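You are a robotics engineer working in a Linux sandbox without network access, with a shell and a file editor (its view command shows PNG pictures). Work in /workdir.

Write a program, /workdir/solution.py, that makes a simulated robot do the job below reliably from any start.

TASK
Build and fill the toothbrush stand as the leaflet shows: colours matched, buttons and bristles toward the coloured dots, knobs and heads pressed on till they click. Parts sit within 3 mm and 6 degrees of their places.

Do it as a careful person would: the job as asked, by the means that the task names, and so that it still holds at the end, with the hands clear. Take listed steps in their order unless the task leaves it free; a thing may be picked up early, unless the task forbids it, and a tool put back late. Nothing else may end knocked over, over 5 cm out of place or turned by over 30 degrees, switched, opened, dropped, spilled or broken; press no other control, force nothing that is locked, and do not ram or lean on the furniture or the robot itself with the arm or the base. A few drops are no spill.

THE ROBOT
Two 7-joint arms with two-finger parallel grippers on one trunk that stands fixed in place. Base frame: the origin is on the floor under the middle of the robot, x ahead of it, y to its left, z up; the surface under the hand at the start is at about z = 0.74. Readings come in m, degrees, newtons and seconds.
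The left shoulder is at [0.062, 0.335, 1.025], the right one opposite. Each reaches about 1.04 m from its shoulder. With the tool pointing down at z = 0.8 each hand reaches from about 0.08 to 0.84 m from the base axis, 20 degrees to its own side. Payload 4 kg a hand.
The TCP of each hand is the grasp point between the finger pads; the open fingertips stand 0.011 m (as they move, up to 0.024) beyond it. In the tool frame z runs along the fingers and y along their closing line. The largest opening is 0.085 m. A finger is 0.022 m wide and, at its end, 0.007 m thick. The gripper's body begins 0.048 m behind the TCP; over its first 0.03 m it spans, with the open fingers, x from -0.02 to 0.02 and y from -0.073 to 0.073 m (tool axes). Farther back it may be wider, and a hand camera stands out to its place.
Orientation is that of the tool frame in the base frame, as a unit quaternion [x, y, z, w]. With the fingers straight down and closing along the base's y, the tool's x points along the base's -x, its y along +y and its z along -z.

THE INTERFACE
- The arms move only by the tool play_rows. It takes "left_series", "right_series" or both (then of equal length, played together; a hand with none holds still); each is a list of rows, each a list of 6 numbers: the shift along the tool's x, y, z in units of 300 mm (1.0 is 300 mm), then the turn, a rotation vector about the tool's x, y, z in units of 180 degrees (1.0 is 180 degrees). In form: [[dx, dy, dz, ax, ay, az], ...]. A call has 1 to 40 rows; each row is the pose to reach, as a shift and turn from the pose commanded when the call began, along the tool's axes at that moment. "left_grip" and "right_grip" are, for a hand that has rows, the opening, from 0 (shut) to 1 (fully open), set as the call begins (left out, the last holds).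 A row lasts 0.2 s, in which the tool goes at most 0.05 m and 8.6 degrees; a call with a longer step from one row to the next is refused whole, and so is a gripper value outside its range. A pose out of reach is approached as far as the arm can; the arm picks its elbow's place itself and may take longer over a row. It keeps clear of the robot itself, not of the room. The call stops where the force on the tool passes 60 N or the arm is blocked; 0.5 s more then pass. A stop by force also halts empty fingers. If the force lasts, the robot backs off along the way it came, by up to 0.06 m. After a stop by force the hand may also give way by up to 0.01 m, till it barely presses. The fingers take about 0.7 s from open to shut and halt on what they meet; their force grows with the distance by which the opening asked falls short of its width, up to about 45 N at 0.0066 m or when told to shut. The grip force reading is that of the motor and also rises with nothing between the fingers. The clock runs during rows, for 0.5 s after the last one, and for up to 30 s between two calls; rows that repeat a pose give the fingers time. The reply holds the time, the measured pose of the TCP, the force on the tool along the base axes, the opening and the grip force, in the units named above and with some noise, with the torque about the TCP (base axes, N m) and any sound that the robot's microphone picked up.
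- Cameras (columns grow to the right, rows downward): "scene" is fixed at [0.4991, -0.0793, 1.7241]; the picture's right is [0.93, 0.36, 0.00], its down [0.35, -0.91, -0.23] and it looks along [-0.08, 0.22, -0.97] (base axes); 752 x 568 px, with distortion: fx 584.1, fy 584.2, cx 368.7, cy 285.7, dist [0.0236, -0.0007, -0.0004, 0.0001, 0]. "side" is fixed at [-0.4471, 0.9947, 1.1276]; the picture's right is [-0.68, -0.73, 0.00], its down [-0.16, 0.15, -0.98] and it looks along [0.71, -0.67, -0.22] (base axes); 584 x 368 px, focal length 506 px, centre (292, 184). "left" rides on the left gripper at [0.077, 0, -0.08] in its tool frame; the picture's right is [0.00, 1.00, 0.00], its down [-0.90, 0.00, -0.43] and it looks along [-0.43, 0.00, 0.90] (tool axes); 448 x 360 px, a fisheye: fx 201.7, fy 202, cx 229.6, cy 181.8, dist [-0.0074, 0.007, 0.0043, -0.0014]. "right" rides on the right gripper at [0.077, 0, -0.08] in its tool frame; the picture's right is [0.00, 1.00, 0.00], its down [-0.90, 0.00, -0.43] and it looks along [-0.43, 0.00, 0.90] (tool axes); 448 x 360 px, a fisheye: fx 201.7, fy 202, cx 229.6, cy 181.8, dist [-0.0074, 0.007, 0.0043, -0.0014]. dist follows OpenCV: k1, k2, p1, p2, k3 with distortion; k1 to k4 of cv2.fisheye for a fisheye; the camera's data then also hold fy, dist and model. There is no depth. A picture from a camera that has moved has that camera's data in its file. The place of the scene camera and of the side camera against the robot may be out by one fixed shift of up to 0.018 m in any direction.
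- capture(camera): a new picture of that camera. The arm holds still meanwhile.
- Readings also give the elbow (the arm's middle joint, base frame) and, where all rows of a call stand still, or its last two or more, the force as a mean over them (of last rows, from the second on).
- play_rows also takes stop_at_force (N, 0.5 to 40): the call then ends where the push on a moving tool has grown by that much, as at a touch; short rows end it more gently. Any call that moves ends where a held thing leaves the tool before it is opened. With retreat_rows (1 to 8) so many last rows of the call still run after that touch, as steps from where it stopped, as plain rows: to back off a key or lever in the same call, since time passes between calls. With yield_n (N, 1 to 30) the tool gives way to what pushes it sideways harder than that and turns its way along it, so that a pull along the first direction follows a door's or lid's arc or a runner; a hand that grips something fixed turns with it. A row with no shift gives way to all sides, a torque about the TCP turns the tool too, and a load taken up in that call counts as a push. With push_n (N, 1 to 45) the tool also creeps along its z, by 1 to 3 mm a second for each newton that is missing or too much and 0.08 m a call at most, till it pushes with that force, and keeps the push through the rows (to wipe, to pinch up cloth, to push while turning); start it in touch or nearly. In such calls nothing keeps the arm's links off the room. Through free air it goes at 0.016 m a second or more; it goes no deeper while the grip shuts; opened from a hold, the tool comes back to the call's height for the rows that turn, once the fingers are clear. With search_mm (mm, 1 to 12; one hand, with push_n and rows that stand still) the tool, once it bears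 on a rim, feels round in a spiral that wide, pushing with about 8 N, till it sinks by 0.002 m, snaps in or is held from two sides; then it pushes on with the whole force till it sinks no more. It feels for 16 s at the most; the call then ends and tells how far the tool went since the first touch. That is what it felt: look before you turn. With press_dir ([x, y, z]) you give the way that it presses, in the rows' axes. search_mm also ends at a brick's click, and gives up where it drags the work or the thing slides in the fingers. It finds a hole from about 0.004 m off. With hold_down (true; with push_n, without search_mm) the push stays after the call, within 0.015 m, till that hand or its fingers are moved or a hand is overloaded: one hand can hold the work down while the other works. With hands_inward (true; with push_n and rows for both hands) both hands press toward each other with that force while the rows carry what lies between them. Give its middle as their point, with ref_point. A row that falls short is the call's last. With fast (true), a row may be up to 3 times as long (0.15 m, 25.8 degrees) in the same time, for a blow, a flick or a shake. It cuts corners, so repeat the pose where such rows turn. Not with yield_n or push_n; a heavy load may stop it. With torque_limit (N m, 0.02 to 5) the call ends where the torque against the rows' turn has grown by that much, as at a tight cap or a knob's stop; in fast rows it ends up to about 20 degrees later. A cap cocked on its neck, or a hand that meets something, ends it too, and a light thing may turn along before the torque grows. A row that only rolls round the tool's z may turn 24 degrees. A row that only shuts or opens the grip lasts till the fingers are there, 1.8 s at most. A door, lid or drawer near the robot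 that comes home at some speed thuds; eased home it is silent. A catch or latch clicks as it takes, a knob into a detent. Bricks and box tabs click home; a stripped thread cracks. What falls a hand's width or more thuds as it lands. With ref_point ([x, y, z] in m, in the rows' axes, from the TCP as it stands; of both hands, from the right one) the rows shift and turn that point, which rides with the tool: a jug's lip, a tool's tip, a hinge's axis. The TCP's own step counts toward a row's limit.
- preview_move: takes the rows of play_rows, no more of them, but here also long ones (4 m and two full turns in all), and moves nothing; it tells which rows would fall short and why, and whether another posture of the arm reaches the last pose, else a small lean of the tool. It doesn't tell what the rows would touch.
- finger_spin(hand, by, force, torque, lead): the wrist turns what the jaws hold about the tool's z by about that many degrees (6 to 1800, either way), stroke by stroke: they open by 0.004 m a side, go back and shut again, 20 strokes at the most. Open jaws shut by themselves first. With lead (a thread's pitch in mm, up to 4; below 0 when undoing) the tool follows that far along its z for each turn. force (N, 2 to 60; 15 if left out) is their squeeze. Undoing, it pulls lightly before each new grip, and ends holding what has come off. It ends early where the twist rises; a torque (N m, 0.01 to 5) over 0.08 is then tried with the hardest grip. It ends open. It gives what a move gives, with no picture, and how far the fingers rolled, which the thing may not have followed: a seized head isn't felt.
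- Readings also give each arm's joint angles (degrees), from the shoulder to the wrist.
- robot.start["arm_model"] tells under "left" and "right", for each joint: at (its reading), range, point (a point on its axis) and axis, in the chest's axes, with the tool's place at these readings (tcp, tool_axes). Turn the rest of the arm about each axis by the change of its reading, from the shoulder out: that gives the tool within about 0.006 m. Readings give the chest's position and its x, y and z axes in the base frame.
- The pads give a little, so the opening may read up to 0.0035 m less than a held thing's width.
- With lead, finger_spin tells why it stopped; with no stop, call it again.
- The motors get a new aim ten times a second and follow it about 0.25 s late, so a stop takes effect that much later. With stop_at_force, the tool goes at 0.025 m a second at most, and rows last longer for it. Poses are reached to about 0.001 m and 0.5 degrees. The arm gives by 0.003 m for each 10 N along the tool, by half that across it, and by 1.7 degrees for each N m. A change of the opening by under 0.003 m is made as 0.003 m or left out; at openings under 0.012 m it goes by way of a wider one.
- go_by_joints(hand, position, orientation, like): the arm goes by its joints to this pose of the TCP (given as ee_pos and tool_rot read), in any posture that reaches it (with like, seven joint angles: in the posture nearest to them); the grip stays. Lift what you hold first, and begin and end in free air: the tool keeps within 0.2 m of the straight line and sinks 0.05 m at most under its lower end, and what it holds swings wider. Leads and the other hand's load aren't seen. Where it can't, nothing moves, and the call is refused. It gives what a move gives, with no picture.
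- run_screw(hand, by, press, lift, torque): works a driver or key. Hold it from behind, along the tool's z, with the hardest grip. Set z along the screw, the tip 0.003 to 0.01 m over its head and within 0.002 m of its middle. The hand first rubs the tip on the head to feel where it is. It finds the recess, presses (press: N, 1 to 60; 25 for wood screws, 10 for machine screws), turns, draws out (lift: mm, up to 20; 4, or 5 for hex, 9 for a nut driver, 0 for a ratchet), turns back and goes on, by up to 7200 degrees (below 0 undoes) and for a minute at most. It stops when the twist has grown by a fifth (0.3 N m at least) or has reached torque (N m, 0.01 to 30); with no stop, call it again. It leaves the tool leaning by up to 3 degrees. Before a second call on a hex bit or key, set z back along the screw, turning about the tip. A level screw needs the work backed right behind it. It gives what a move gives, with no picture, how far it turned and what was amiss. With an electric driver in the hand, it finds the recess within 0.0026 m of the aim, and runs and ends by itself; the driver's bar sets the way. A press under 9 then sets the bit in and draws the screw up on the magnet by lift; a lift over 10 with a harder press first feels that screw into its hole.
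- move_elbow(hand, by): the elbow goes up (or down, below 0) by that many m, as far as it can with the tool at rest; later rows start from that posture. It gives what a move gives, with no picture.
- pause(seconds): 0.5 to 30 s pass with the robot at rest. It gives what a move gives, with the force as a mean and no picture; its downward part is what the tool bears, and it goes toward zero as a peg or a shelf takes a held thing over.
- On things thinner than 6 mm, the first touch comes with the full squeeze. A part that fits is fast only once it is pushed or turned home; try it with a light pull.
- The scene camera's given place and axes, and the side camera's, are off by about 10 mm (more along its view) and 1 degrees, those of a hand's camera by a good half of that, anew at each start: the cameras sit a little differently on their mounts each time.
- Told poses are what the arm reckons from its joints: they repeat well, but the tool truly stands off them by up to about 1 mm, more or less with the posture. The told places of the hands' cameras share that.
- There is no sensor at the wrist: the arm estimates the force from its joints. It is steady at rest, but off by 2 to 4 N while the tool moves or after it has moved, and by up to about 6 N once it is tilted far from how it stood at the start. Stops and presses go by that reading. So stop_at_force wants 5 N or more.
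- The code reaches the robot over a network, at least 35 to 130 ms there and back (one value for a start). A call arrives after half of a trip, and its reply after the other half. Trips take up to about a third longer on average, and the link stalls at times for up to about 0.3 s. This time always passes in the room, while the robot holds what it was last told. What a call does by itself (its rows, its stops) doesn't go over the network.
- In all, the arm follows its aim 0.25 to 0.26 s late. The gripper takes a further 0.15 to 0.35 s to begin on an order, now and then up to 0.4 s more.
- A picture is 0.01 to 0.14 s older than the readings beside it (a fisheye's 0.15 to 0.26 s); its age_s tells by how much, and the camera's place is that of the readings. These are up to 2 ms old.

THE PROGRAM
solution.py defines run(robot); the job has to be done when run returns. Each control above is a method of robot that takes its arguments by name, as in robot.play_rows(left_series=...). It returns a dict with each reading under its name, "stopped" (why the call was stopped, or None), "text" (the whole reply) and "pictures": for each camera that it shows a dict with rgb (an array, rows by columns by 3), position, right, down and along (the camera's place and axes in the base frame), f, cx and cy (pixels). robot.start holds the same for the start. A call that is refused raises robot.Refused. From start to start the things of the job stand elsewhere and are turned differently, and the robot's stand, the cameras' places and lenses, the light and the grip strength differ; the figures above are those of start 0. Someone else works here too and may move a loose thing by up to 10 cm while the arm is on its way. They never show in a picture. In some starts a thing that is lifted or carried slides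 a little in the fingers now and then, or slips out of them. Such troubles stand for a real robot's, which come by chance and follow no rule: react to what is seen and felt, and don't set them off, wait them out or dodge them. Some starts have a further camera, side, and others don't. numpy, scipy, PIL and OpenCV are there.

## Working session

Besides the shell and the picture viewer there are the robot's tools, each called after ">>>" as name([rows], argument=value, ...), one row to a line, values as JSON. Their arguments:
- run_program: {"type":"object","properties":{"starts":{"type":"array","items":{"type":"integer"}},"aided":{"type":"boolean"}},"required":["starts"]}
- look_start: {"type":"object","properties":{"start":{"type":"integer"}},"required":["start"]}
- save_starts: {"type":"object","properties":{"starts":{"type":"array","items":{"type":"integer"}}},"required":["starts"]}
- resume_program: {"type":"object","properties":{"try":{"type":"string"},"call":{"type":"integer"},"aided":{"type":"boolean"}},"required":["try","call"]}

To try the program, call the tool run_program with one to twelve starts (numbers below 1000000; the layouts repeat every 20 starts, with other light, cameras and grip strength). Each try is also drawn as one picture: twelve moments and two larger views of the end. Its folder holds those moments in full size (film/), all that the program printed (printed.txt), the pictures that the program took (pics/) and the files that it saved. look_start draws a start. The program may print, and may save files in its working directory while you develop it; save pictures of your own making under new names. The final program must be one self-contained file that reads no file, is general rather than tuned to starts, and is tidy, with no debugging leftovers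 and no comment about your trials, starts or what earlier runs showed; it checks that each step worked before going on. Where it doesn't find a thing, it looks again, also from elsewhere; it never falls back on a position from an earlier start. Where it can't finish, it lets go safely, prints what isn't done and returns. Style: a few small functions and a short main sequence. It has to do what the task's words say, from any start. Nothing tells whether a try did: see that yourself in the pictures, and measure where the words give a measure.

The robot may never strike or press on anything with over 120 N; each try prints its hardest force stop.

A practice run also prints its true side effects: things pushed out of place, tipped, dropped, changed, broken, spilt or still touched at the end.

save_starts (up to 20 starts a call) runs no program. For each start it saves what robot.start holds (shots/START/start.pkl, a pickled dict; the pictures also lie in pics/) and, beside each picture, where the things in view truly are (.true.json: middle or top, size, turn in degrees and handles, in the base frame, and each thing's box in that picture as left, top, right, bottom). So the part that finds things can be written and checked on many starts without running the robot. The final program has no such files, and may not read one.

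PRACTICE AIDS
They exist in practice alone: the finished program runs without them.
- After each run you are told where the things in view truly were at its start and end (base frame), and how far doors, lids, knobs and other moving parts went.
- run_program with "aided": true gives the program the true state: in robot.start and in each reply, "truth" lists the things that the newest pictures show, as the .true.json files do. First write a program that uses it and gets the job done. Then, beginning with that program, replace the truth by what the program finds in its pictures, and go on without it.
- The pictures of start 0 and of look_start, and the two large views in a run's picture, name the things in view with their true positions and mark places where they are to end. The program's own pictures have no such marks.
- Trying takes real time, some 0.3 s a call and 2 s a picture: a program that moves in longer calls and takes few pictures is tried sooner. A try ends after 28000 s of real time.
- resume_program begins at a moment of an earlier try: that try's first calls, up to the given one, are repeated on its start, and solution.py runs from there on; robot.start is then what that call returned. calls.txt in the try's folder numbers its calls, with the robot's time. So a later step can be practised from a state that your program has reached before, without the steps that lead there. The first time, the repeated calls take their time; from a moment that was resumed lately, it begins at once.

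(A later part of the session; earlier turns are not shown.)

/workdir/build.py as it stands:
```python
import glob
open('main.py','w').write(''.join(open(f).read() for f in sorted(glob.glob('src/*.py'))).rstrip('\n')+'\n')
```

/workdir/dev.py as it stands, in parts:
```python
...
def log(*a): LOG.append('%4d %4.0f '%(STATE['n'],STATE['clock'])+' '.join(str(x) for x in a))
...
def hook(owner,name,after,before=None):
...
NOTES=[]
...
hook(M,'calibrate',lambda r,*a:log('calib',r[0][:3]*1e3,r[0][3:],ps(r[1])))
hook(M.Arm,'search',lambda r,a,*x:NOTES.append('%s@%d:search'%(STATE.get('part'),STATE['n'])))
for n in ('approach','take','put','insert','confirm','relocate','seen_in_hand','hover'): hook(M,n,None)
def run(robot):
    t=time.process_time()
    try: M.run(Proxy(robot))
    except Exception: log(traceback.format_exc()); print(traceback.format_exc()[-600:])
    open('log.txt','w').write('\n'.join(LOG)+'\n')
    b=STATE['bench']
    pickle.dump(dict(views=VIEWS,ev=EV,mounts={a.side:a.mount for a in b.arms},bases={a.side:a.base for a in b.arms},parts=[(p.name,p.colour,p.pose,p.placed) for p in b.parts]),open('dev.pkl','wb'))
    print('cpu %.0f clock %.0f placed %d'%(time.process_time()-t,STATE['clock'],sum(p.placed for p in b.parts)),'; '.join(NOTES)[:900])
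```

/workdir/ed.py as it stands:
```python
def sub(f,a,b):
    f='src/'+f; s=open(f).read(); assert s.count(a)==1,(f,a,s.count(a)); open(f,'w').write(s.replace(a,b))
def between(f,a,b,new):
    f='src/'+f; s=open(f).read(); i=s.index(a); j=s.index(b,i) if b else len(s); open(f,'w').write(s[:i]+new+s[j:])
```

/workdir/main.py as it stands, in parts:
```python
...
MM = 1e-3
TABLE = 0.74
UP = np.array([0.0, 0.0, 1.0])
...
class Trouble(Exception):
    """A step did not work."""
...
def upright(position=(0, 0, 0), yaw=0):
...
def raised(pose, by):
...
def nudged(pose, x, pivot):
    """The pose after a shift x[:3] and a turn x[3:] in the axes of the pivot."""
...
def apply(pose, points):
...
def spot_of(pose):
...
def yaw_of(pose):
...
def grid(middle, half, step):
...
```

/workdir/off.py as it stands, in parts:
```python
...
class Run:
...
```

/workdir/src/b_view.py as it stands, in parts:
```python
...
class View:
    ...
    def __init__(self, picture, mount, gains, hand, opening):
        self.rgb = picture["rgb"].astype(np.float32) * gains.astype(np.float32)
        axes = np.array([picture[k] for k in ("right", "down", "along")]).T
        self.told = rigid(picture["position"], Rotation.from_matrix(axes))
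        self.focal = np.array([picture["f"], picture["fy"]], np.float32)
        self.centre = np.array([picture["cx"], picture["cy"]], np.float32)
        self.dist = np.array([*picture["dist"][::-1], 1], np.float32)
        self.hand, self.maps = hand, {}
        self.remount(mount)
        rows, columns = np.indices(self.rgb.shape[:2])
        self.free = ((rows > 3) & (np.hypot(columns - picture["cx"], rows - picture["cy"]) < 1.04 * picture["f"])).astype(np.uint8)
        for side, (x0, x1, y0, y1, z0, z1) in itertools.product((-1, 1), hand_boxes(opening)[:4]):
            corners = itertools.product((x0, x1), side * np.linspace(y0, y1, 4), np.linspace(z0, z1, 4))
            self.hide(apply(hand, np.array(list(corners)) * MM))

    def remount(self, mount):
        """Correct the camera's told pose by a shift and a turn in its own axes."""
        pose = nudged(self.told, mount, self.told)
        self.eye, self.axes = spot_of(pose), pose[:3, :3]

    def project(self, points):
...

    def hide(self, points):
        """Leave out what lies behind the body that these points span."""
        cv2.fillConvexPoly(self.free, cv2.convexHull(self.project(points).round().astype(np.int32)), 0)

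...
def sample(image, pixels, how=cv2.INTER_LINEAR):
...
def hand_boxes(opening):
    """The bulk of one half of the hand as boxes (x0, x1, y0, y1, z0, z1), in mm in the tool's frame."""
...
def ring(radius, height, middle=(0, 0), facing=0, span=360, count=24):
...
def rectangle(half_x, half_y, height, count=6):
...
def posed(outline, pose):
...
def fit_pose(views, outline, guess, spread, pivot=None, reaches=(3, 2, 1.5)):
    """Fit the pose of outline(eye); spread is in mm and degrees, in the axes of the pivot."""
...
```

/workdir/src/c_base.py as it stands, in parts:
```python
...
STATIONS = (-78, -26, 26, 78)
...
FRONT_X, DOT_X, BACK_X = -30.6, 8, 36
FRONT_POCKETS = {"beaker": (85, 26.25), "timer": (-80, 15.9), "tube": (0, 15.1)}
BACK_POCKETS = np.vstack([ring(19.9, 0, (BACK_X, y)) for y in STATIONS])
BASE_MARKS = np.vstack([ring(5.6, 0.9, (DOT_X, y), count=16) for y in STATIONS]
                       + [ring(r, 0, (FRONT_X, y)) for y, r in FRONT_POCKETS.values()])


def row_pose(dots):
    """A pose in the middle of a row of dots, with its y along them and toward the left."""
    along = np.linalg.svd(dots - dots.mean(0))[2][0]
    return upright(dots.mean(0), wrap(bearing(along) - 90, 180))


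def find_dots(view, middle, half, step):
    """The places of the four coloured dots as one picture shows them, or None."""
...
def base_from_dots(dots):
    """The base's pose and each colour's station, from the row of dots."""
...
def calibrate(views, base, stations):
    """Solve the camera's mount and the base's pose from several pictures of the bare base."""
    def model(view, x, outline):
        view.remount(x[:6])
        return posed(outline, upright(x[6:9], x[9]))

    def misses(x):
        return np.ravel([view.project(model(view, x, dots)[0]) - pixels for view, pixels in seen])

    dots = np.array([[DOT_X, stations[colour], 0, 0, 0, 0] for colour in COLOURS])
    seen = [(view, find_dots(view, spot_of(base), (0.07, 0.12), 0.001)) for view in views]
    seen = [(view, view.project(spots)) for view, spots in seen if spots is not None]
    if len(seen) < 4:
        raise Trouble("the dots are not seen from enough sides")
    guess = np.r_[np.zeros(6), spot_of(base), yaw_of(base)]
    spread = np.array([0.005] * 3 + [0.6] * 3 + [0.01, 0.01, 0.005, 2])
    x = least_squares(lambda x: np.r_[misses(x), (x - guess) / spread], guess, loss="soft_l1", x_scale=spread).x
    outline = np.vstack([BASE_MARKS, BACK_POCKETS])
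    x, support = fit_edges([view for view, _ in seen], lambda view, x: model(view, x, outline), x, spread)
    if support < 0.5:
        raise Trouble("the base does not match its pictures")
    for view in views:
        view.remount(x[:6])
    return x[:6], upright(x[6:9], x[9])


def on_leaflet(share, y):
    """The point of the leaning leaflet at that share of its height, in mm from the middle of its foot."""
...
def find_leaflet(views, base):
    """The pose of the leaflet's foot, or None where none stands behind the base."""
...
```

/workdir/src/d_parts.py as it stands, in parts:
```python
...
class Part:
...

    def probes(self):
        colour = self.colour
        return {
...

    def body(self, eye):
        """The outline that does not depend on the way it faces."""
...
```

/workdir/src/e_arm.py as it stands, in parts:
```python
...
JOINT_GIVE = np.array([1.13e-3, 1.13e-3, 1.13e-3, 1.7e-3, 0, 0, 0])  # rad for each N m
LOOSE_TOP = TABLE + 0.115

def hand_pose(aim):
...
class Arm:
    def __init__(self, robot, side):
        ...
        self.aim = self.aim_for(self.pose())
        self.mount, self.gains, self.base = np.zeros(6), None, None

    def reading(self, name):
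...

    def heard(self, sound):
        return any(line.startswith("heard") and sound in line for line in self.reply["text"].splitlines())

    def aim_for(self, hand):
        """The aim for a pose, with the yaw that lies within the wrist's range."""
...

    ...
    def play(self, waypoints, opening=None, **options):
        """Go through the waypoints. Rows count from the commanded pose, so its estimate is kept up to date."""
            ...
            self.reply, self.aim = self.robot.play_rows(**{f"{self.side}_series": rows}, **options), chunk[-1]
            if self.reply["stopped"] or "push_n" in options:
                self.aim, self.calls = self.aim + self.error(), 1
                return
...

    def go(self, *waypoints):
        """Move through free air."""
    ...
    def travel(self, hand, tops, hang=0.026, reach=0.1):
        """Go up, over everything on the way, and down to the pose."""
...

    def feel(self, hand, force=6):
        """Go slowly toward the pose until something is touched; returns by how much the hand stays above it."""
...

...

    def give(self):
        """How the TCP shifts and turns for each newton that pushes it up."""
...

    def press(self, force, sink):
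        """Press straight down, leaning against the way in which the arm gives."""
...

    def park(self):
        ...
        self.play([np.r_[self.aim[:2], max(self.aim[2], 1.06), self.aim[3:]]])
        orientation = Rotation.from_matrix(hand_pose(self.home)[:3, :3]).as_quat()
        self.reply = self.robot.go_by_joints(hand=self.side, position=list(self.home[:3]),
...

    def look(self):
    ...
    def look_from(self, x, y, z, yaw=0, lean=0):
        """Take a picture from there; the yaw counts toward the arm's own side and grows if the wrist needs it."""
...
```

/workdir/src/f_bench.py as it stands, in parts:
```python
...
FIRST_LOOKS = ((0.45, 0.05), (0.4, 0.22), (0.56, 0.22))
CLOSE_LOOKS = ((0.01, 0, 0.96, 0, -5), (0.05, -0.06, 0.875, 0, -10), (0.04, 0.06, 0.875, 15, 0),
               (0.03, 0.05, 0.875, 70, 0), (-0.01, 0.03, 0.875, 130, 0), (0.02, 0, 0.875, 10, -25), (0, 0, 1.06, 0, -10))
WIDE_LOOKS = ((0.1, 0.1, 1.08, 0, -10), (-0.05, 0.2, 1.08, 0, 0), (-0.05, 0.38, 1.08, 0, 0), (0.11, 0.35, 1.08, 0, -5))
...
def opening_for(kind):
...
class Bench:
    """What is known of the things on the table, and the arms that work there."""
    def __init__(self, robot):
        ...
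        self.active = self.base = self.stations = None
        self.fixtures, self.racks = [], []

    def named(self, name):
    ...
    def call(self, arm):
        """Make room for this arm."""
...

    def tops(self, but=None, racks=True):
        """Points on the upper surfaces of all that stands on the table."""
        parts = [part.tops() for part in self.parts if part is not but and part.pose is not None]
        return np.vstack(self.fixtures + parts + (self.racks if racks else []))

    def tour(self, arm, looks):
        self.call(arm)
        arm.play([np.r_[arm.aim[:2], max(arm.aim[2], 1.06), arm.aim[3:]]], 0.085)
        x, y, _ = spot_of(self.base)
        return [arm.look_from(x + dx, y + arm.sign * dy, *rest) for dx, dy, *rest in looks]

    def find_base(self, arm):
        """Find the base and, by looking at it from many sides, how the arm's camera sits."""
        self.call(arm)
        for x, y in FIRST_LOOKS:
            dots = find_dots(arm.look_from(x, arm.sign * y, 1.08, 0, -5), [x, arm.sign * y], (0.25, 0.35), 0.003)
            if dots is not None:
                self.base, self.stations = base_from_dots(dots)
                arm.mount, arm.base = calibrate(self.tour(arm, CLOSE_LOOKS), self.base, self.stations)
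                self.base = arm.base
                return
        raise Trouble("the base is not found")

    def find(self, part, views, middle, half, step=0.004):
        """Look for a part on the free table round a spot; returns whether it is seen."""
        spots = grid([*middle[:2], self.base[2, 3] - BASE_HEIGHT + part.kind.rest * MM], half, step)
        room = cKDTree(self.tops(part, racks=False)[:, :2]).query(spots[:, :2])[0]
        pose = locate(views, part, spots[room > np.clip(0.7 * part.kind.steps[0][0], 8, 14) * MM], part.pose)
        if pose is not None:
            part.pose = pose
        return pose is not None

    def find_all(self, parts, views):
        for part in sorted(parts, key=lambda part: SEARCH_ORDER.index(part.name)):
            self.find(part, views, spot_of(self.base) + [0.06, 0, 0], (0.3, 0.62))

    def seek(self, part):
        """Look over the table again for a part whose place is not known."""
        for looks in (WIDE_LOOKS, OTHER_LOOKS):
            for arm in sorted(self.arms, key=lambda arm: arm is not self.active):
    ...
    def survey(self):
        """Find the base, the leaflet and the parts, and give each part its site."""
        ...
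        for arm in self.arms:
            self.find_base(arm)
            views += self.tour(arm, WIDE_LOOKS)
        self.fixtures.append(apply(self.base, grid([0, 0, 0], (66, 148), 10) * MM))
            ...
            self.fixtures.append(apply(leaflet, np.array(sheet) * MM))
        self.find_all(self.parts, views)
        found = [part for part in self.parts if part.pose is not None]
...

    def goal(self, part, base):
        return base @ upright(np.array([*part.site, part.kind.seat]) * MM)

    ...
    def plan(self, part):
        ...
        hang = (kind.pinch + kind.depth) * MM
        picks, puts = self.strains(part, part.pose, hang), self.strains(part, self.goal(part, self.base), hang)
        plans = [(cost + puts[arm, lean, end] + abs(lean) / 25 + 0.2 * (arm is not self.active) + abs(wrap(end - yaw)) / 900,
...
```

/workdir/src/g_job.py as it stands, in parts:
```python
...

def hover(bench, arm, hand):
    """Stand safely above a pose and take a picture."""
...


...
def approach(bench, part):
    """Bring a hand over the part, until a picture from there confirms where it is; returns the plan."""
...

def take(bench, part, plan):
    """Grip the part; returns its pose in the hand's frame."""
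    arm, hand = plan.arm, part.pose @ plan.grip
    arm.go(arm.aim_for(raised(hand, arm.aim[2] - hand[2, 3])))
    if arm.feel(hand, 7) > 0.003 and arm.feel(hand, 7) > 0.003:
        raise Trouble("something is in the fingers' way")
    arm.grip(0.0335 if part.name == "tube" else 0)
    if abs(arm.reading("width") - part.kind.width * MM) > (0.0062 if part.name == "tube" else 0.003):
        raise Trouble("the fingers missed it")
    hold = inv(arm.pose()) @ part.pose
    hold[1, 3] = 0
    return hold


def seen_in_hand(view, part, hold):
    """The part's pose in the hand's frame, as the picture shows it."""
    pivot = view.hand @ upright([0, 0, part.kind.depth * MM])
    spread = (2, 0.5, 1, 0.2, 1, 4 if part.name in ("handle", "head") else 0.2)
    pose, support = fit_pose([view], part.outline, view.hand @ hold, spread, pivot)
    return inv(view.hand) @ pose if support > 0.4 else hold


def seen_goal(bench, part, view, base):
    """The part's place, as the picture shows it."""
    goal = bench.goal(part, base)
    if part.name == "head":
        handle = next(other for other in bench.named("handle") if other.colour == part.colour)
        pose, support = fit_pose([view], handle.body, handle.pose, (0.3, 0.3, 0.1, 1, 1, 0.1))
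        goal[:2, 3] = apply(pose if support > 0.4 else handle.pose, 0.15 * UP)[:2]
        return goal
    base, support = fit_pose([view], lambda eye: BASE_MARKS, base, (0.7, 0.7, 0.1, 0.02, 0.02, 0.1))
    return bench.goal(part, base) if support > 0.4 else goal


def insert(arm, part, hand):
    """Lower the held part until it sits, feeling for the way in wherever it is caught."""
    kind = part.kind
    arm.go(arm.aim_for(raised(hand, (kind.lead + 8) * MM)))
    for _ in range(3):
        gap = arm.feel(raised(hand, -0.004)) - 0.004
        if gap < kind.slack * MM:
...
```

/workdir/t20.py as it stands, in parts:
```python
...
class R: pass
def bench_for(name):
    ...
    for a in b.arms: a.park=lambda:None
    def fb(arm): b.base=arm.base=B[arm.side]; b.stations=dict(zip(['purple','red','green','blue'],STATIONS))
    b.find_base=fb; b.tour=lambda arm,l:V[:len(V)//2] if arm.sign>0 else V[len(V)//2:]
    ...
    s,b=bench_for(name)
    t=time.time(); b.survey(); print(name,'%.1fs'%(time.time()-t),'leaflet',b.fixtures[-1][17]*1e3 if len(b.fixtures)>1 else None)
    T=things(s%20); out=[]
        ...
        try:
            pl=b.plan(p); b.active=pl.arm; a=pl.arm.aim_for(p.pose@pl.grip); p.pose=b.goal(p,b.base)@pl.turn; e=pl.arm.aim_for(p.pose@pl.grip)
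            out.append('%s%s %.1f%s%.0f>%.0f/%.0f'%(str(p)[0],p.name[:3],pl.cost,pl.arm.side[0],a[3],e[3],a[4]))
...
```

```bash
cd /workdir && python - <<'E'
from ed import *
between('c_base.py','BACK_POCKETS =','def row_pose','''BASE_MARKS = np.vstack([ring(5.6, 0.9, (DOT_X, y), count=16) for y in STATIONS]
                       + [ring(radius, 0, (FRONT_X, y)) for y, radius in FRONT_POCKETS.values()]
                       + [rectangle(66.5, 149, 0, 10) + [0.6, 0, 0, 0, 0, 0]]
                       + [ring(19.9, 0, (BACK_X, y)) for y in STATIONS])


''')
sub('c_base.py','''    outline = np.vstack([BASE_MARKS, BACK_POCKETS])
''','')
sub('c_base.py','lambda view, x: model(view, x, outline), x','lambda view, x: model(view, x, BASE_MARKS), x')
between('b_view.py','        self.free = (','    def remount','''        self.free = (rows > 3) & (np.hypot(columns - picture["cx"], rows - picture["cy"]) < 1.04 * picture["f"])
        boxes = [itertools.product((x0, x1), side * np.linspace(y0, y1, 4), np.linspace(z0, z1, 4))
                 for side in (-1, 1) for x0, x1, y0, y1, z0, z1 in hand_boxes(opening)[:4]]
        self.free = self.free_of([apply(hand, np.array(list(box)) * MM) for box in boxes])

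''')
between('b_view.py','    def hide','    def map','''    def free_of(self, bodies):
        """The mask of the usable pixels that none of the bodies covers; each is given by points on it."""
        free = self.free.astype(np.uint8)
        for points in bodies:
            cv2.fillConvexPoly(free, cv2.convexHull(self.project(points).round().astype(np.int32)), 0)
        return free

    def shows(self, pixels, bodies=()):
        free = self.free_of(bodies) if bodies else self.free
        return sample(free, pixels.reshape(len(pixels), -1, 2), cv2.INTER_NEAREST).reshape(pixels.shape[:-1])

''')
between('d_parts.py','    def tops','    def probes','''    def bulk(self, pose=None):
        """Points on its upper surface and round its foot."""
        pose = self.pose if pose is None else pose
        if self.name == "rail":
            return apply(pose, grid([0, 0, 10], (22, 145), 10) * MM)
        steps = [(self.kind.steps[0][0], 0), *self.kind.steps]
        return posed(np.vstack([ring(r * share, h, count=int(4 + r * share)) for r, h in steps for share in (0.4, 1)]), pose)[0]

''')
# arm
sub('e_arm.py','''        self.mount, self.gains, self.base = np.zeros(6), None, None
''','''        self.mount, self.gains, self.clicked = np.zeros(6), None, False
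''')
between('e_arm.py','    def heard','    def aim_for','''    def holds(self):
        return self.reading("width") > 0.006 and self.reading("grasp_force") > 4

''')
sub('e_arm.py','''            if self.reply["stopped"] or "push_n" in options:
''','''            self.clicked |= "snap" in self.reply["text"]
            if self.reply["stopped"]:
''')
between('e_arm.py','    def feel','    def give','''    def rise(self, height):
        self.play([np.r_[self.aim[:2], max(self.aim[2], height), self.aim[3:]]])

    def feel(self, hand, step=0.005):
        """Go slowly toward the pose until something is touched; returns by how much the hand stays above it."""
        end = self.aim_for(hand)
        self.play(np.linspace(self.aim, end, int(norm(end[:3] - self.aim[:3]) / step) + 2)[1:], stop_at_force=7)
        return self.pose()[2, 3] - hand[2, 3]

    def grip(self, opening):
        self.play([self.aim], opening)

''')
between('e_arm.py','    def press','        orientation =','''    def press(self, most):
        """Press straight down, harder and harder, until something clicks. The aim leans against the arm's give."""
        start, give = self.pose(), self.give()
        for force in [*range(10, most + 1, 5), 0]:
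            if force == 0 or not self.clicked:
                hand = raised(start, self.pose()[2, 3] - start[2, 3])
                self.play([self.aim_for(nudged(hand, -give * force, upright(spot_of(hand))))], stop_at_force=40)

    def park(self):
        """Rise, go to the arm's own side and straighten its posture."""
        self.rise(HIGH)
''')
sub('e_arm.py','LOOSE_TOP = TABLE + 0.115','LOOSE_TOP, HIGH = TABLE + 0.115, TABLE + 0.32')
# bench
between('f_bench.py','    def tops','    def find(self','''    def tops(self, but=None, racks=True):
        """Points on all that stands on the table."""
        parts = [part.bulk() for part in self.parts if part is not but and part.pose is not None]
        return np.vstack([apply(self.base, grid([0, 0, 0], (66, 148), 10) * MM), *self.leaflet, *parts, *self.racks * racks])

    def tour(self, arm, looks):
        self.call(arm)
        arm.rise(HIGH)
        arm.grip(0.085)
        x, y, _ = spot_of(self.base)
        return [arm.look_from(x + dx, y + arm.sign * dy, *rest) for dx, dy, *rest in looks]

    def find_base(self, arm):
        """Find the base by its dots; returns its rough pose."""
        self.call(arm)
        arm.rise(HIGH)
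        for x, y in FIRST_LOOKS:
            dots = find_dots(arm.look_from(x, arm.sign * y, 1.08, 0, -5), [x, arm.sign * y], (0.25, 0.35), 0.003)
            if dots is not None:
                base, self.stations = base_from_dots(dots)
                return base
        raise Trouble("the base is not found")

    def follow_base(self, view, held=(), guess=None):
        """Measure anew where the stand is; returns whether the picture shows it there."""
        placed = [part for part in self.parts if part.placed]
        marks = BASE_MARKS[view.shows(view.project(posed(BASE_MARKS, self.base)[0]), [*held, *(p.bulk() for p in placed)]) > 0]
        for rail in (part for part in placed if part.name == "rail"):
            points, tangents = posed(rail.body(None), inv(self.base) @ rail.pose)
            marks = np.vstack([marks, np.hstack([points / MM, tangents])])
        base, support = fit_pose([view], lambda eye: marks, self.base if guess is None else guess,
                                 (1.5, 1.5, 0.1, 0.02, 0.02, 0.3), reaches=(4, 2, 1.5))
        if support > 0.45:
            for part in placed:
                part.pose = base @ inv(self.base) @ part.pose
            self.base = base
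        return support > 0.45

''')
sub('f_bench.py','self.fixtures, self.racks = [], []','self.leaflet, self.racks = [], []')
between('f_bench.py','            self.find_base(arm)\n','        self.find_all(self.parts','''            self.base = self.find_base(arm)
            arm.mount, self.base = calibrate(self.tour(arm, CLOSE_LOOKS), self.base, self.stations)
            views += self.tour(arm, WIDE_LOOKS)
        leaflet = find_leaflet(views, self.base)
        if leaflet is not None:
            sheet = [on_leaflet(share, y) for share in np.linspace(0, 1, 21) for y in range(-210, 211, 12)]
            self.leaflet = [apply(leaflet, np.array(sheet) * MM)]
''')
sub('f_bench.py','''    def goal(self, part, base):
        return base @ upright''','''    def goal(self, part):
        return self.base @ upright''')
sub('f_bench.py','self.goal(part, self.base)','self.goal(part)')
between('g_job.py','def take',None,'''def take(bench, part, plan):
    """Grip the part; returns its pose in the hand's frame."""
    arm, hand = plan.arm, part.pose @ plan.grip
    arm.go(arm.aim_for(raised(hand, arm.aim[2] - hand[2, 3])))
    if arm.feel(hand) > 0.003 and arm.feel(hand) > 0.003:
        raise Trouble("something is in the fingers' way")
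    arm.grip(0.0335 if part.name == "tube" else 0)
    if abs(arm.reading("width") - part.kind.width * MM) > (0.0062 if part.name == "tube" else 0.003):
        arm.grip(opening_for(part.kind))
        raise Trouble("the fingers missed it")
    hold = inv(arm.pose()) @ part.pose
    hold[1, 3] = 0
    part.placed = False
    return hold


def carry(bench, part, arm, hand):
    """Bring the held part to a little above a pose of the hand."""
    kind = part.kind
    arm.travel(raised(hand, (kind.lead + 28) * MM), bench.tops(part), (kind.pinch + kind.depth) * MM,
               max(0.1, (kind.steps[0][0] + 15) * MM))


def seen_in_hand(view, part, hold):
    """The part's pose in the hand's frame, as the picture shows it."""
    pivot = view.hand @ upright([0, 0, part.kind.depth * MM])
    spread = (2, 0.5, 1, 0.2, 1, 4 if part.name in ("handle", "head") else 0.2)
    pose, support = fit_pose([view], part.outline, view.hand @ hold, spread, pivot)
    return inv(view.hand) @ pose if support > 0.4 else hold


def seen_goal(bench, part, view):
    """The part's place; that of a head is on the shaft as the picture shows it."""
    goal = bench.goal(part)
    if part.name == "head":
        handle = next(other for other in bench.named("handle") if other.colour == part.colour)
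        pose, support = fit_pose([view], handle.body, handle.pose, (0.3, 0.3, 0.1, 1, 1, 0.1))
        goal[:2, 3] = apply(pose if support > 0.4 else handle.pose, 0.15 * UP)[:2]
    return goal


def insert(arm, kind, hand):
    """Lower the held part; where it is caught, lift it and try a little aside. Returns whether it went in."""
    gap = (kind.lead + 3) * MM
    for offset in PECKS:
        aside = upright(offset * MM) @ hand
        arm.go(arm.aim_for(raised(aside, gap + 0.004)))
        gap = arm.feel(raised(aside, -0.004), 0.0025) - 0.004
        if gap < kind.slack * MM:
            return True
    return False


def put(bench, part, plan, hold):
    """Carry the part to its place and put it in."""
    arm = plan.arm
    for _ in range(3):
        carry(bench, part, arm, bench.goal(part) @ plan.turn @ inv(hold))
        view = arm.look()
        hold = seen_in_hand(view, part, hold)
        if not bench.follow_base(view, [part.bulk(view.hand @ hold)]):
            bench.follow_base(arm.look(), guess=bench.find_base(arm))
            continue
        goal = seen_goal(bench, part, view) @ plan.turn
        arm.clicked = False
        if insert(arm, part.kind, goal @ inv(hold)):
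            part.pose = goal
            return
    raise Trouble("it does not go in")


def click(arm, part):
    """Press a part home: first in the grip, then from above with the fingertips."""
    kind = part.kind
    arm.press(20)
    if not arm.clicked:
        hand = hand_pose(arm.aim)
        arm.grip(opening_for(kind))
        arm.go(arm.aim_for(raised(hand, 0.045 - kind.depth * MM)))
        arm.grip(0)
        arm.feel(hand, 0.0025)
        arm.press(55)
    if not arm.clicked:
        raise Trouble("it does not click")


def confirm(bench, part, arm):
    """Look at the part in its place."""
    view = hover(bench, arm, hand_pose(arm.aim))
    part.placed = part.name != "rail"
    bench.follow_base(view)
    spread = (0.3, 0.3, 0.1, 1, 1, 4) if part.name == "handle" else (2, 2, 0.1, 0.05, 0.05, 4 if part.kind.period > 15 else 0.01)
    pose, support = fit_pose([view], part.outline, part.pose, spread)
    part.placed = True
    if support > 0.4:
        part.pose = pose


def let_go(bench, part):
    """Open the hand; what it still holds is first put back where it was taken."""
    arm = bench.active
    if arm.holds() and not arm.clicked:
        carry(bench, part, arm, arm.taken_at)
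        arm.feel(raised(arm.taken_at, -0.004))
    arm.grip(opening_for(part.kind))


def install(bench, part):
    """Bring a part to its place, starting afresh where a step fails."""
    for _ in range(3):
        try:
            plan = approach(bench, part)
            hold = take(bench, part, plan)
            plan.arm.taken_at, plan.arm.clicked = plan.arm.pose(), False
            put(bench, part, plan, hold)
            if part.name in ("knob", "head"):
                click(plan.arm, part)
            plan.arm.grip(opening_for(part.kind))
            return confirm(bench, part, plan.arm)
        except Trouble as trouble:
            print(f"{part}: {trouble}")
            let_go(bench, part)
    raise Trouble(f"{part} is not in its place")


def run(robot):
    bench = Bench(robot)
    try:
        bench.survey()
        for part in bench.parts:
            install(bench, part)
    except (Trouble, robot.Refused) as trouble:
        print(f"Stopped: {trouble}")
    bench.active.park()
''')
sub('g_job.py','def hover','''PECKS = np.vstack([np.zeros((2, 3)), ring(1, 0, count=6)[:, :3], ring(2, 0, count=8)[:, :3]])


def hover''')
s=open('dev.py').read()
s=s.replace("hook(M.Arm,'search',lambda r,a,*x:NOTES.append('%s@%d:search'%(STATE.get('part'),STATE['n'])))","""def oninsert(r,*a):
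    k=(STATE['n']-STATE['n0'])//2
    if STATE['feels']>1: NOTES.append('%s@%d:%dpecks'%(STATE.get('part'),STATE['n'],STATE['feels']))
hook(M,'insert',oninsert,lambda *a:STATE.update(n0=STATE['n'],feels=0))
hook(M.Arm,'feel',lambda r,*a:(STATE.update(feels=STATE.get('feels',0)+1),log('  gap %.1f'%(r*1e3))))
BASES={}
hook(M,'calibrate',lambda r,*a:BASES.update({('left','right')[len(BASES)%2]:r[1]}))""")
s=s.replace("bases={a.side:a.base for a in b.arms}","bases=BASES").replace("'put','insert',","'put','click',")
open('dev.py','w').write(s)
s=open('t20.py').read()
s=s.replace("def fb(arm): b.base=arm.base=B[arm.side]; b.stations=dict(zip(['purple','red','green','blue'],STATIONS))","def fb(arm): b.stations=dict(zip(['purple','red','green','blue'],STATIONS)); main.calibrate=lambda *a:(None,B[arm.side]); return B[arm.side]").replace("b.fixtures[-1][17]*1e3 if len(b.fixtures)>1","b.leaflet[0][17]*1e3 if b.leaflet").replace("b.goal(p,b.base)","b.goal(p)")
open('t20.py','w').write(s)
E
sed -i 's/part.tops()/part.bulk()/' src/*.py; python t20.py p 016_start0; cat > t22.py <<'E'
from t20 import *
for n in ('016_start2',):
  r=Run(n); s,b=bench_for(n); b.survey()
  P=[p for p in b.parts]; k=0
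  for i in range(24,50):
    v=r.v(i); j,ph=divmod(i-24,3); p=P[j]
    if ph==0: continue
    e=[e for e in r.ev if i in e[1] and e[5] in('seen_in_hand','confirm')][0]
    if ph==2: p.pose=e[3]; p.placed=p.name!='rail'
    f=main.fit_pose; out=[]
    main.fit_pose=lambda *a,**k:(out.append(f(*a,**k)),out[-1])[1]
    ok=b.follow_base(v,[p.bulk(e[3])] if ph==1 else []); main.fit_pose=f
    if ph==2: p.placed=True
    print(i,p,ok,(b.base[:3,3]*1e3).round(1),round(yaw_of(b.base),2),round(out[0][1],2))
E
python t22.py
```

```text
016_start0 12.4s leaflet [633.09  85.42 743.72]
   rcup 2, gcup 1, bcup 1, pcup 2, ppos 1/-2, ppos 1/0, rrai 1/0, kkno 1, kkno 1, rhan 0/1, ghan 1/2, bhan 1/1, phan 1/0, rhea y1, ghea y22, bhea y-17, phea y-32, bbea 1, ttim 1, ttub 1/1
   1s rcup 2.9l180>180/0, gcup 3.0l120>90/-12, bcup 2.5l255>255/0, pcup 2.5l255>255/-0, ppos 2.5l268>180/-0, ppos 2.5l270>180/-0, rrai 3.6l275>270/0, kkno 2.7r-180>-180/-0, kkno 2.7l240>240/-0, rhan 3.2l61>30/-0, ghan 4.1l297>320/-12, bhan 3.8l53>40/-0, phan 4.7l32>40/-12, rhea 5.3l181>180/-0, ghea 7.8l202>180/-0, bhea 3.8l163>180/-0, phea 3.9r-32>-0/0, bbea 3.6l195>-0/-12, ttim 3.0l-0>-0/-12, ttub 3.3l71>-0/-12
25 red cup True [416.6  50.7 758.9] 0.06 0.79
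26 red cup True [417.1  50.3 758.9] -0.03 0.96
28 green cup True [417.1  50.4 759.1] -0.04 0.89
29 green cup True [417.2  50.3 759.2] -0.03 0.99
31 blue cup True [416.7  50.  759.1] -0.06 0.87
32 blue cup True [416.9  50.  759.1] -0.11 0.98
34 purple cup True [416.9  50.4 759.1] -0.12 0.9
35 purple cup True [417.   50.2 759.1] -0.1 0.94
37 post True [416.6  50.5 759.1] -0.22 0.93
38 post True [416.8  50.4 759.1] -0.21 0.99
40 post True [417.3  51.  759. ] -0.01 0.93
41 post True [417.3  50.9 758.9] -0.05 0.94
43 rail True [417.1  51.1 758.8] -0.03 0.99
44 rail True [417.2  50.8 758.8] -0.17 0.56
46 knob True [417.3  49.7 758.7] -0.4 0.77
47 knob True [417.3  50.3 758.6] -0.37 0.78
49 knob True [416.8  49.7 758.6] -0.19 0.83
```

```bash
cd /workdir && python - <<'E'
from ed import *
sub('g_job.py','''    part.placed = part.name != "rail"
    bench.follow_base(view)
''','''    bench.follow_base(view, [part.bulk()])
''')
E
python build.py
```

```text
(no output)
```

>>> run_program(starts=[0,3], aided=true)

```text
start 0: the program ran to its end; ended at 25 s after 8 calls; force stops 0; side effects: none; picture: runs/018_start0/film.png
truly, at the start (base frame, m): square post middle [0.405, -0.059, 0.796], turned -90.0 degrees; square post middle [0.405, -0.121, 0.796], turned -90.0 degrees; brush rail middle [0.301, 0.118, 0.745], turned -85.0 degrees; blue drip cup middle [0.549, 0.169, 0.751], turned 57.0 degrees; blue toothbrush handle middle [0.5, 0.413, 0.824], turned -78.0 degrees; green drip cup middle [0.572, 0.322, 0.751], turned -92.0 degrees; green toothbrush handle middle [0.5, 0.529, 0.824], turned -115.0 degrees; red drip cup middle [0.274, 0.52, 0.751], turned -83.0 degrees; red toothbrush handle middle [0.5, 0.355, 0.824], turned -60.0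 degrees; purple drip cup middle [0.354, 0.447, 0.751], turned 120.0 degrees; purple toothbrush handle middle [0.5, 0.471, 0.824], turned -98.0 degrees; rinsing beaker middle [0.289, 0.356, 0.776], turned 15.0 degrees; mint toothpaste middle [0.564, 0.04, 0.795], turned -20.0 degrees; sand timer middle [0.289, -0.158, 0.78], turned 139.0 degrees; post knob middle [0.567, -0.126, 0.75], turned -75.0 degrees; post knob middle [0.293, -0.093, 0.75], turned 110.0 degrees
truly, at the end (base frame, m): square post middle [0.405, -0.059, 0.796], turned -90.0 degrees; square post middle [0.405, -0.121, 0.796], turned -90.0 degrees; brush rail middle [0.301, 0.118, 0.745], turned -85.0 degrees; blue drip cup middle [0.549, 0.169, 0.751], turned 57.0 degrees; blue toothbrush handle middle [0.5, 0.413, 0.824], turned -78.0 degrees; green drip cup middle [0.572, 0.322, 0.751], turned -92.0 degrees; green toothbrush handle middle [0.5, 0.529, 0.824], turned -115.0 degrees; red drip cup middle [0.274, 0.52, 0.751], turned -83.0 degrees; red toothbrush handle middle [0.5, 0.355, 0.824], turned -60.0 degrees; purple drip cup middle [0.354, 0.447, 0.751], turned 120.0 degrees; purple toothbrush handle middle [0.5, 0.471, 0.824], turned -98.0 degrees; rinsing beaker middle [0.289, 0.356, 0.776], turned 15.0 degrees; mint toothpaste middle [0.564, 0.04, 0.795], turned -20.0 degrees; sand timer middle [0.289, -0.158, 0.78], turned 139.0 degrees; post knob middle [0.567, -0.126, 0.75], turned -75.0 degrees; post knob middle [0.293, -0.093, 0.75], turned 110.0 degrees
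      ~~~~~~~~~~~~~^^^^^^^^^^^^^^^^^^^^^^^^^^^^^^
  File "/workdir/main.py", line 685, in look_from
    return self.look()
           ~~~~~~~~~^^
  File "/workdir/dev.py", line 37, in g
    if after: after(r,*a,**k)
              ~~~~~^^^^^^^^^^
  File "/workdir/dev.py", line 41, in onlook
    def onlook(v,arm): v.id=len(VIEWS); VIEWS.append((arm.side,STATE['pic'],arm.gains,v.hand,v.opening,STATE['truth'])); log('  view',v.id,arm.side)
                                                                                             ^^^^^^^^^
AttributeError: 'View' object has no attribute 'opening'

cpu 0 clock 24 placed 0

start 3: the program ran to its end; ended at 14 s after 8 calls; force stops 0; side effects: none; picture: runs/018_start3/film.png
truly, at the start (base frame, m): square post middle [0.405, -0.159, 0.796], turned -90.0 degrees; square post middle [0.405, -0.221, 0.796], turned -90.0 degrees; brush rail middle [0.287, 0.044, 0.745], turned -89.0 degrees; blue drip cup middle [0.296, 0.443, 0.751], turned 79.0 degrees; blue toothbrush handle middle [0.5, 0.313, 0.824], turned -78.0 degrees; green drip cup middle [0.546, 0.133, 0.751], turned 154.0 degrees; green toothbrush handle middle [0.5, 0.429, 0.824], turned -115.0 degrees; red drip cup middle [0.404, 0.357, 0.751], turned 127.0 degrees; red toothbrush handle middle [0.5, 0.255, 0.824], turned -60.0 degrees; purple drip cup middle [0.581, 0.377, 0.751], turned 58.0 degrees; purple toothbrush handle middle [0.5, 0.371, 0.824], turned -98.0 degrees; rinsing beaker middle [0.246, 0.249, 0.776], turned -166.0 degrees; mint toothpaste middle [0.594, -0.308, 0.795], turned 125.0 degrees; sand timer middle [0.642, -0.198, 0.78], turned -15.0 degrees; post knob middle [0.418, -0.36, 0.75], turned 111.0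 degrees; post knob middle [0.351, -0.285, 0.75], turned -131.0 degrees
truly, at the end (base frame, m): square post middle [0.405, -0.159, 0.796], turned -90.0 degrees; square post middle [0.405, -0.221, 0.796], turned -90.0 degrees; brush rail middle [0.287, 0.044, 0.745], turned -89.0 degrees; blue drip cup middle [0.296, 0.443, 0.751], turned 79.0 degrees; blue toothbrush handle middle [0.5, 0.313, 0.824], turned -78.0 degrees; green drip cup middle [0.546, 0.133, 0.751], turned 154.0 degrees; green toothbrush handle middle [0.5, 0.429, 0.824], turned -115.0 degrees; red drip cup middle [0.404, 0.357, 0.751], turned 127.0 degrees; red toothbrush handle middle [0.5, 0.255, 0.824], turned -60.0 degrees; purple drip cup middle [0.581, 0.377, 0.751], turned 58.0 degrees; purple toothbrush handle middle [0.5, 0.371, 0.824], turned -98.0 degrees; rinsing beaker middle [0.246, 0.249, 0.776], turned -166.0 degrees; mint toothpaste middle [0.594, -0.308, 0.795], turned 125.0 degrees; sand timer middle [0.642, -0.198, 0.78], turned -15.0 degrees; post knob middle [0.418, -0.36, 0.75], turned 111.0 degrees; post knob middle [0.351, -0.285, 0.75], turned -131.0 degrees
      ~~~~~~~~~~~~~^^^^^^^^^^^^^^^^^^^^^^^^^^^^^^
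  File "/workdir/main.py", line 685, in look_from
    return self.look()
           ~~~~~~~~~^^
  File "/workdir/dev.py", line 37, in g
    if after: after(r,*a,**k)
              ~~~~~^^^^^^^^^^
  File "/workdir/dev.py", line 41, in onlook
    def onlook(v,arm): v.id=len(VIEWS); VIEWS.append((arm.side,STATE['pic'],arm.gains,v.hand,v.opening,STATE['truth'])); log('  view',v.id,arm.side)
                                                                                             ^^^^^^^^^
AttributeError: 'View' object has no attribute 'opening'

cpu 0 clock 14 placed 0
```

```bash
cd /workdir && sed -i "s/v.hand,v.opening,STATE/v.hand,arm.reading('width'),STATE/" dev.py && python -c "import dev" && python -m pyflakes main.py 2>&1 | head
```

```text
python3.13: No module named pyflakes
```

>>> run_program(starts=[3], aided=true)

```text
start 3: the program ran to its end; ended at 880 s after 552 calls; force stops 0; side effects: none; picture: runs/019_start3/film.png
truly, at the start (base frame, m): square post middle [0.405, -0.159, 0.796], turned -90.0 degrees; square post middle [0.405, -0.221, 0.796], turned -90.0 degrees; brush rail middle [0.287, 0.044, 0.745], turned -89.0 degrees; blue drip cup middle [0.296, 0.443, 0.751], turned 79.0 degrees; blue toothbrush handle middle [0.5, 0.313, 0.824], turned -78.0 degrees; green drip cup middle [0.546, 0.133, 0.751], turned 154.0 degrees; green toothbrush handle middle [0.5, 0.429, 0.824], turned -115.0 degrees; red drip cup middle [0.404, 0.357, 0.751], turned 127.0 degrees; red toothbrush handle middle [0.5, 0.255, 0.824], turned -60.0 degrees; purple drip cup middle [0.581, 0.377, 0.751], turned 58.0 degrees; purple toothbrush handle middle [0.5, 0.371, 0.824], turned -98.0 degrees; rinsing beaker middle [0.246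, 0.249, 0.776], turned -166.0 degrees; mint toothpaste middle [0.594, -0.308, 0.795], turned 125.0 degrees; sand timer middle [0.642, -0.198, 0.78], turned -15.0 degrees; post knob middle [0.418, -0.36, 0.75], turned 111.0 degrees; post knob middle [0.351, -0.285, 0.75], turned -131.0 degrees
truly, at the end (base frame, m): square post middle [0.454, 0.178, 0.8], turned 180.0 degrees; square post middle [0.453, -0.078, 0.8], turned 180.0 degrees; brush rail middle [0.454, 0.05, 0.835], turned -90.0 degrees; blue drip cup middle [0.454, 0.129, 0.759], turned 94.0 degrees; blue toothbrush handle middle [0.454, 0.13, 0.831], turned -91.0 degrees; green drip cup middle [0.453, 0.075, 0.759], turned 154.0 degrees; green toothbrush handle middle [0.453, 0.076, 0.831], turned -90.0 degrees; red drip cup middle [0.454, 0.024, 0.759], turned 127.0 degrees; red toothbrush handle middle [0.454, 0.024, 0.831], turned -91.0 degrees; purple drip cup middle [0.453, -0.029, 0.759], turned 133.0 degrees; purple toothbrush handle middle [0.454, -0.028, 0.831], turned -91.0 degrees; rinsing beaker middle [0.387, 0.134, 0.784], turned 43.0 degrees; mint toothpaste middle [0.386, 0.049, 0.803], turned -90.0 degrees; sand timer middle [0.387, -0.029, 0.788], turned 60.0 degrees; post knob middle [0.453, -0.078, 0.851], turned 110.0 degrees; post knob middle [0.454, 0.178, 0.851], turned -131.0 degrees
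cpu 20 clock 880 placed 20 post@183:4pecks; green head@416:4pecks
```

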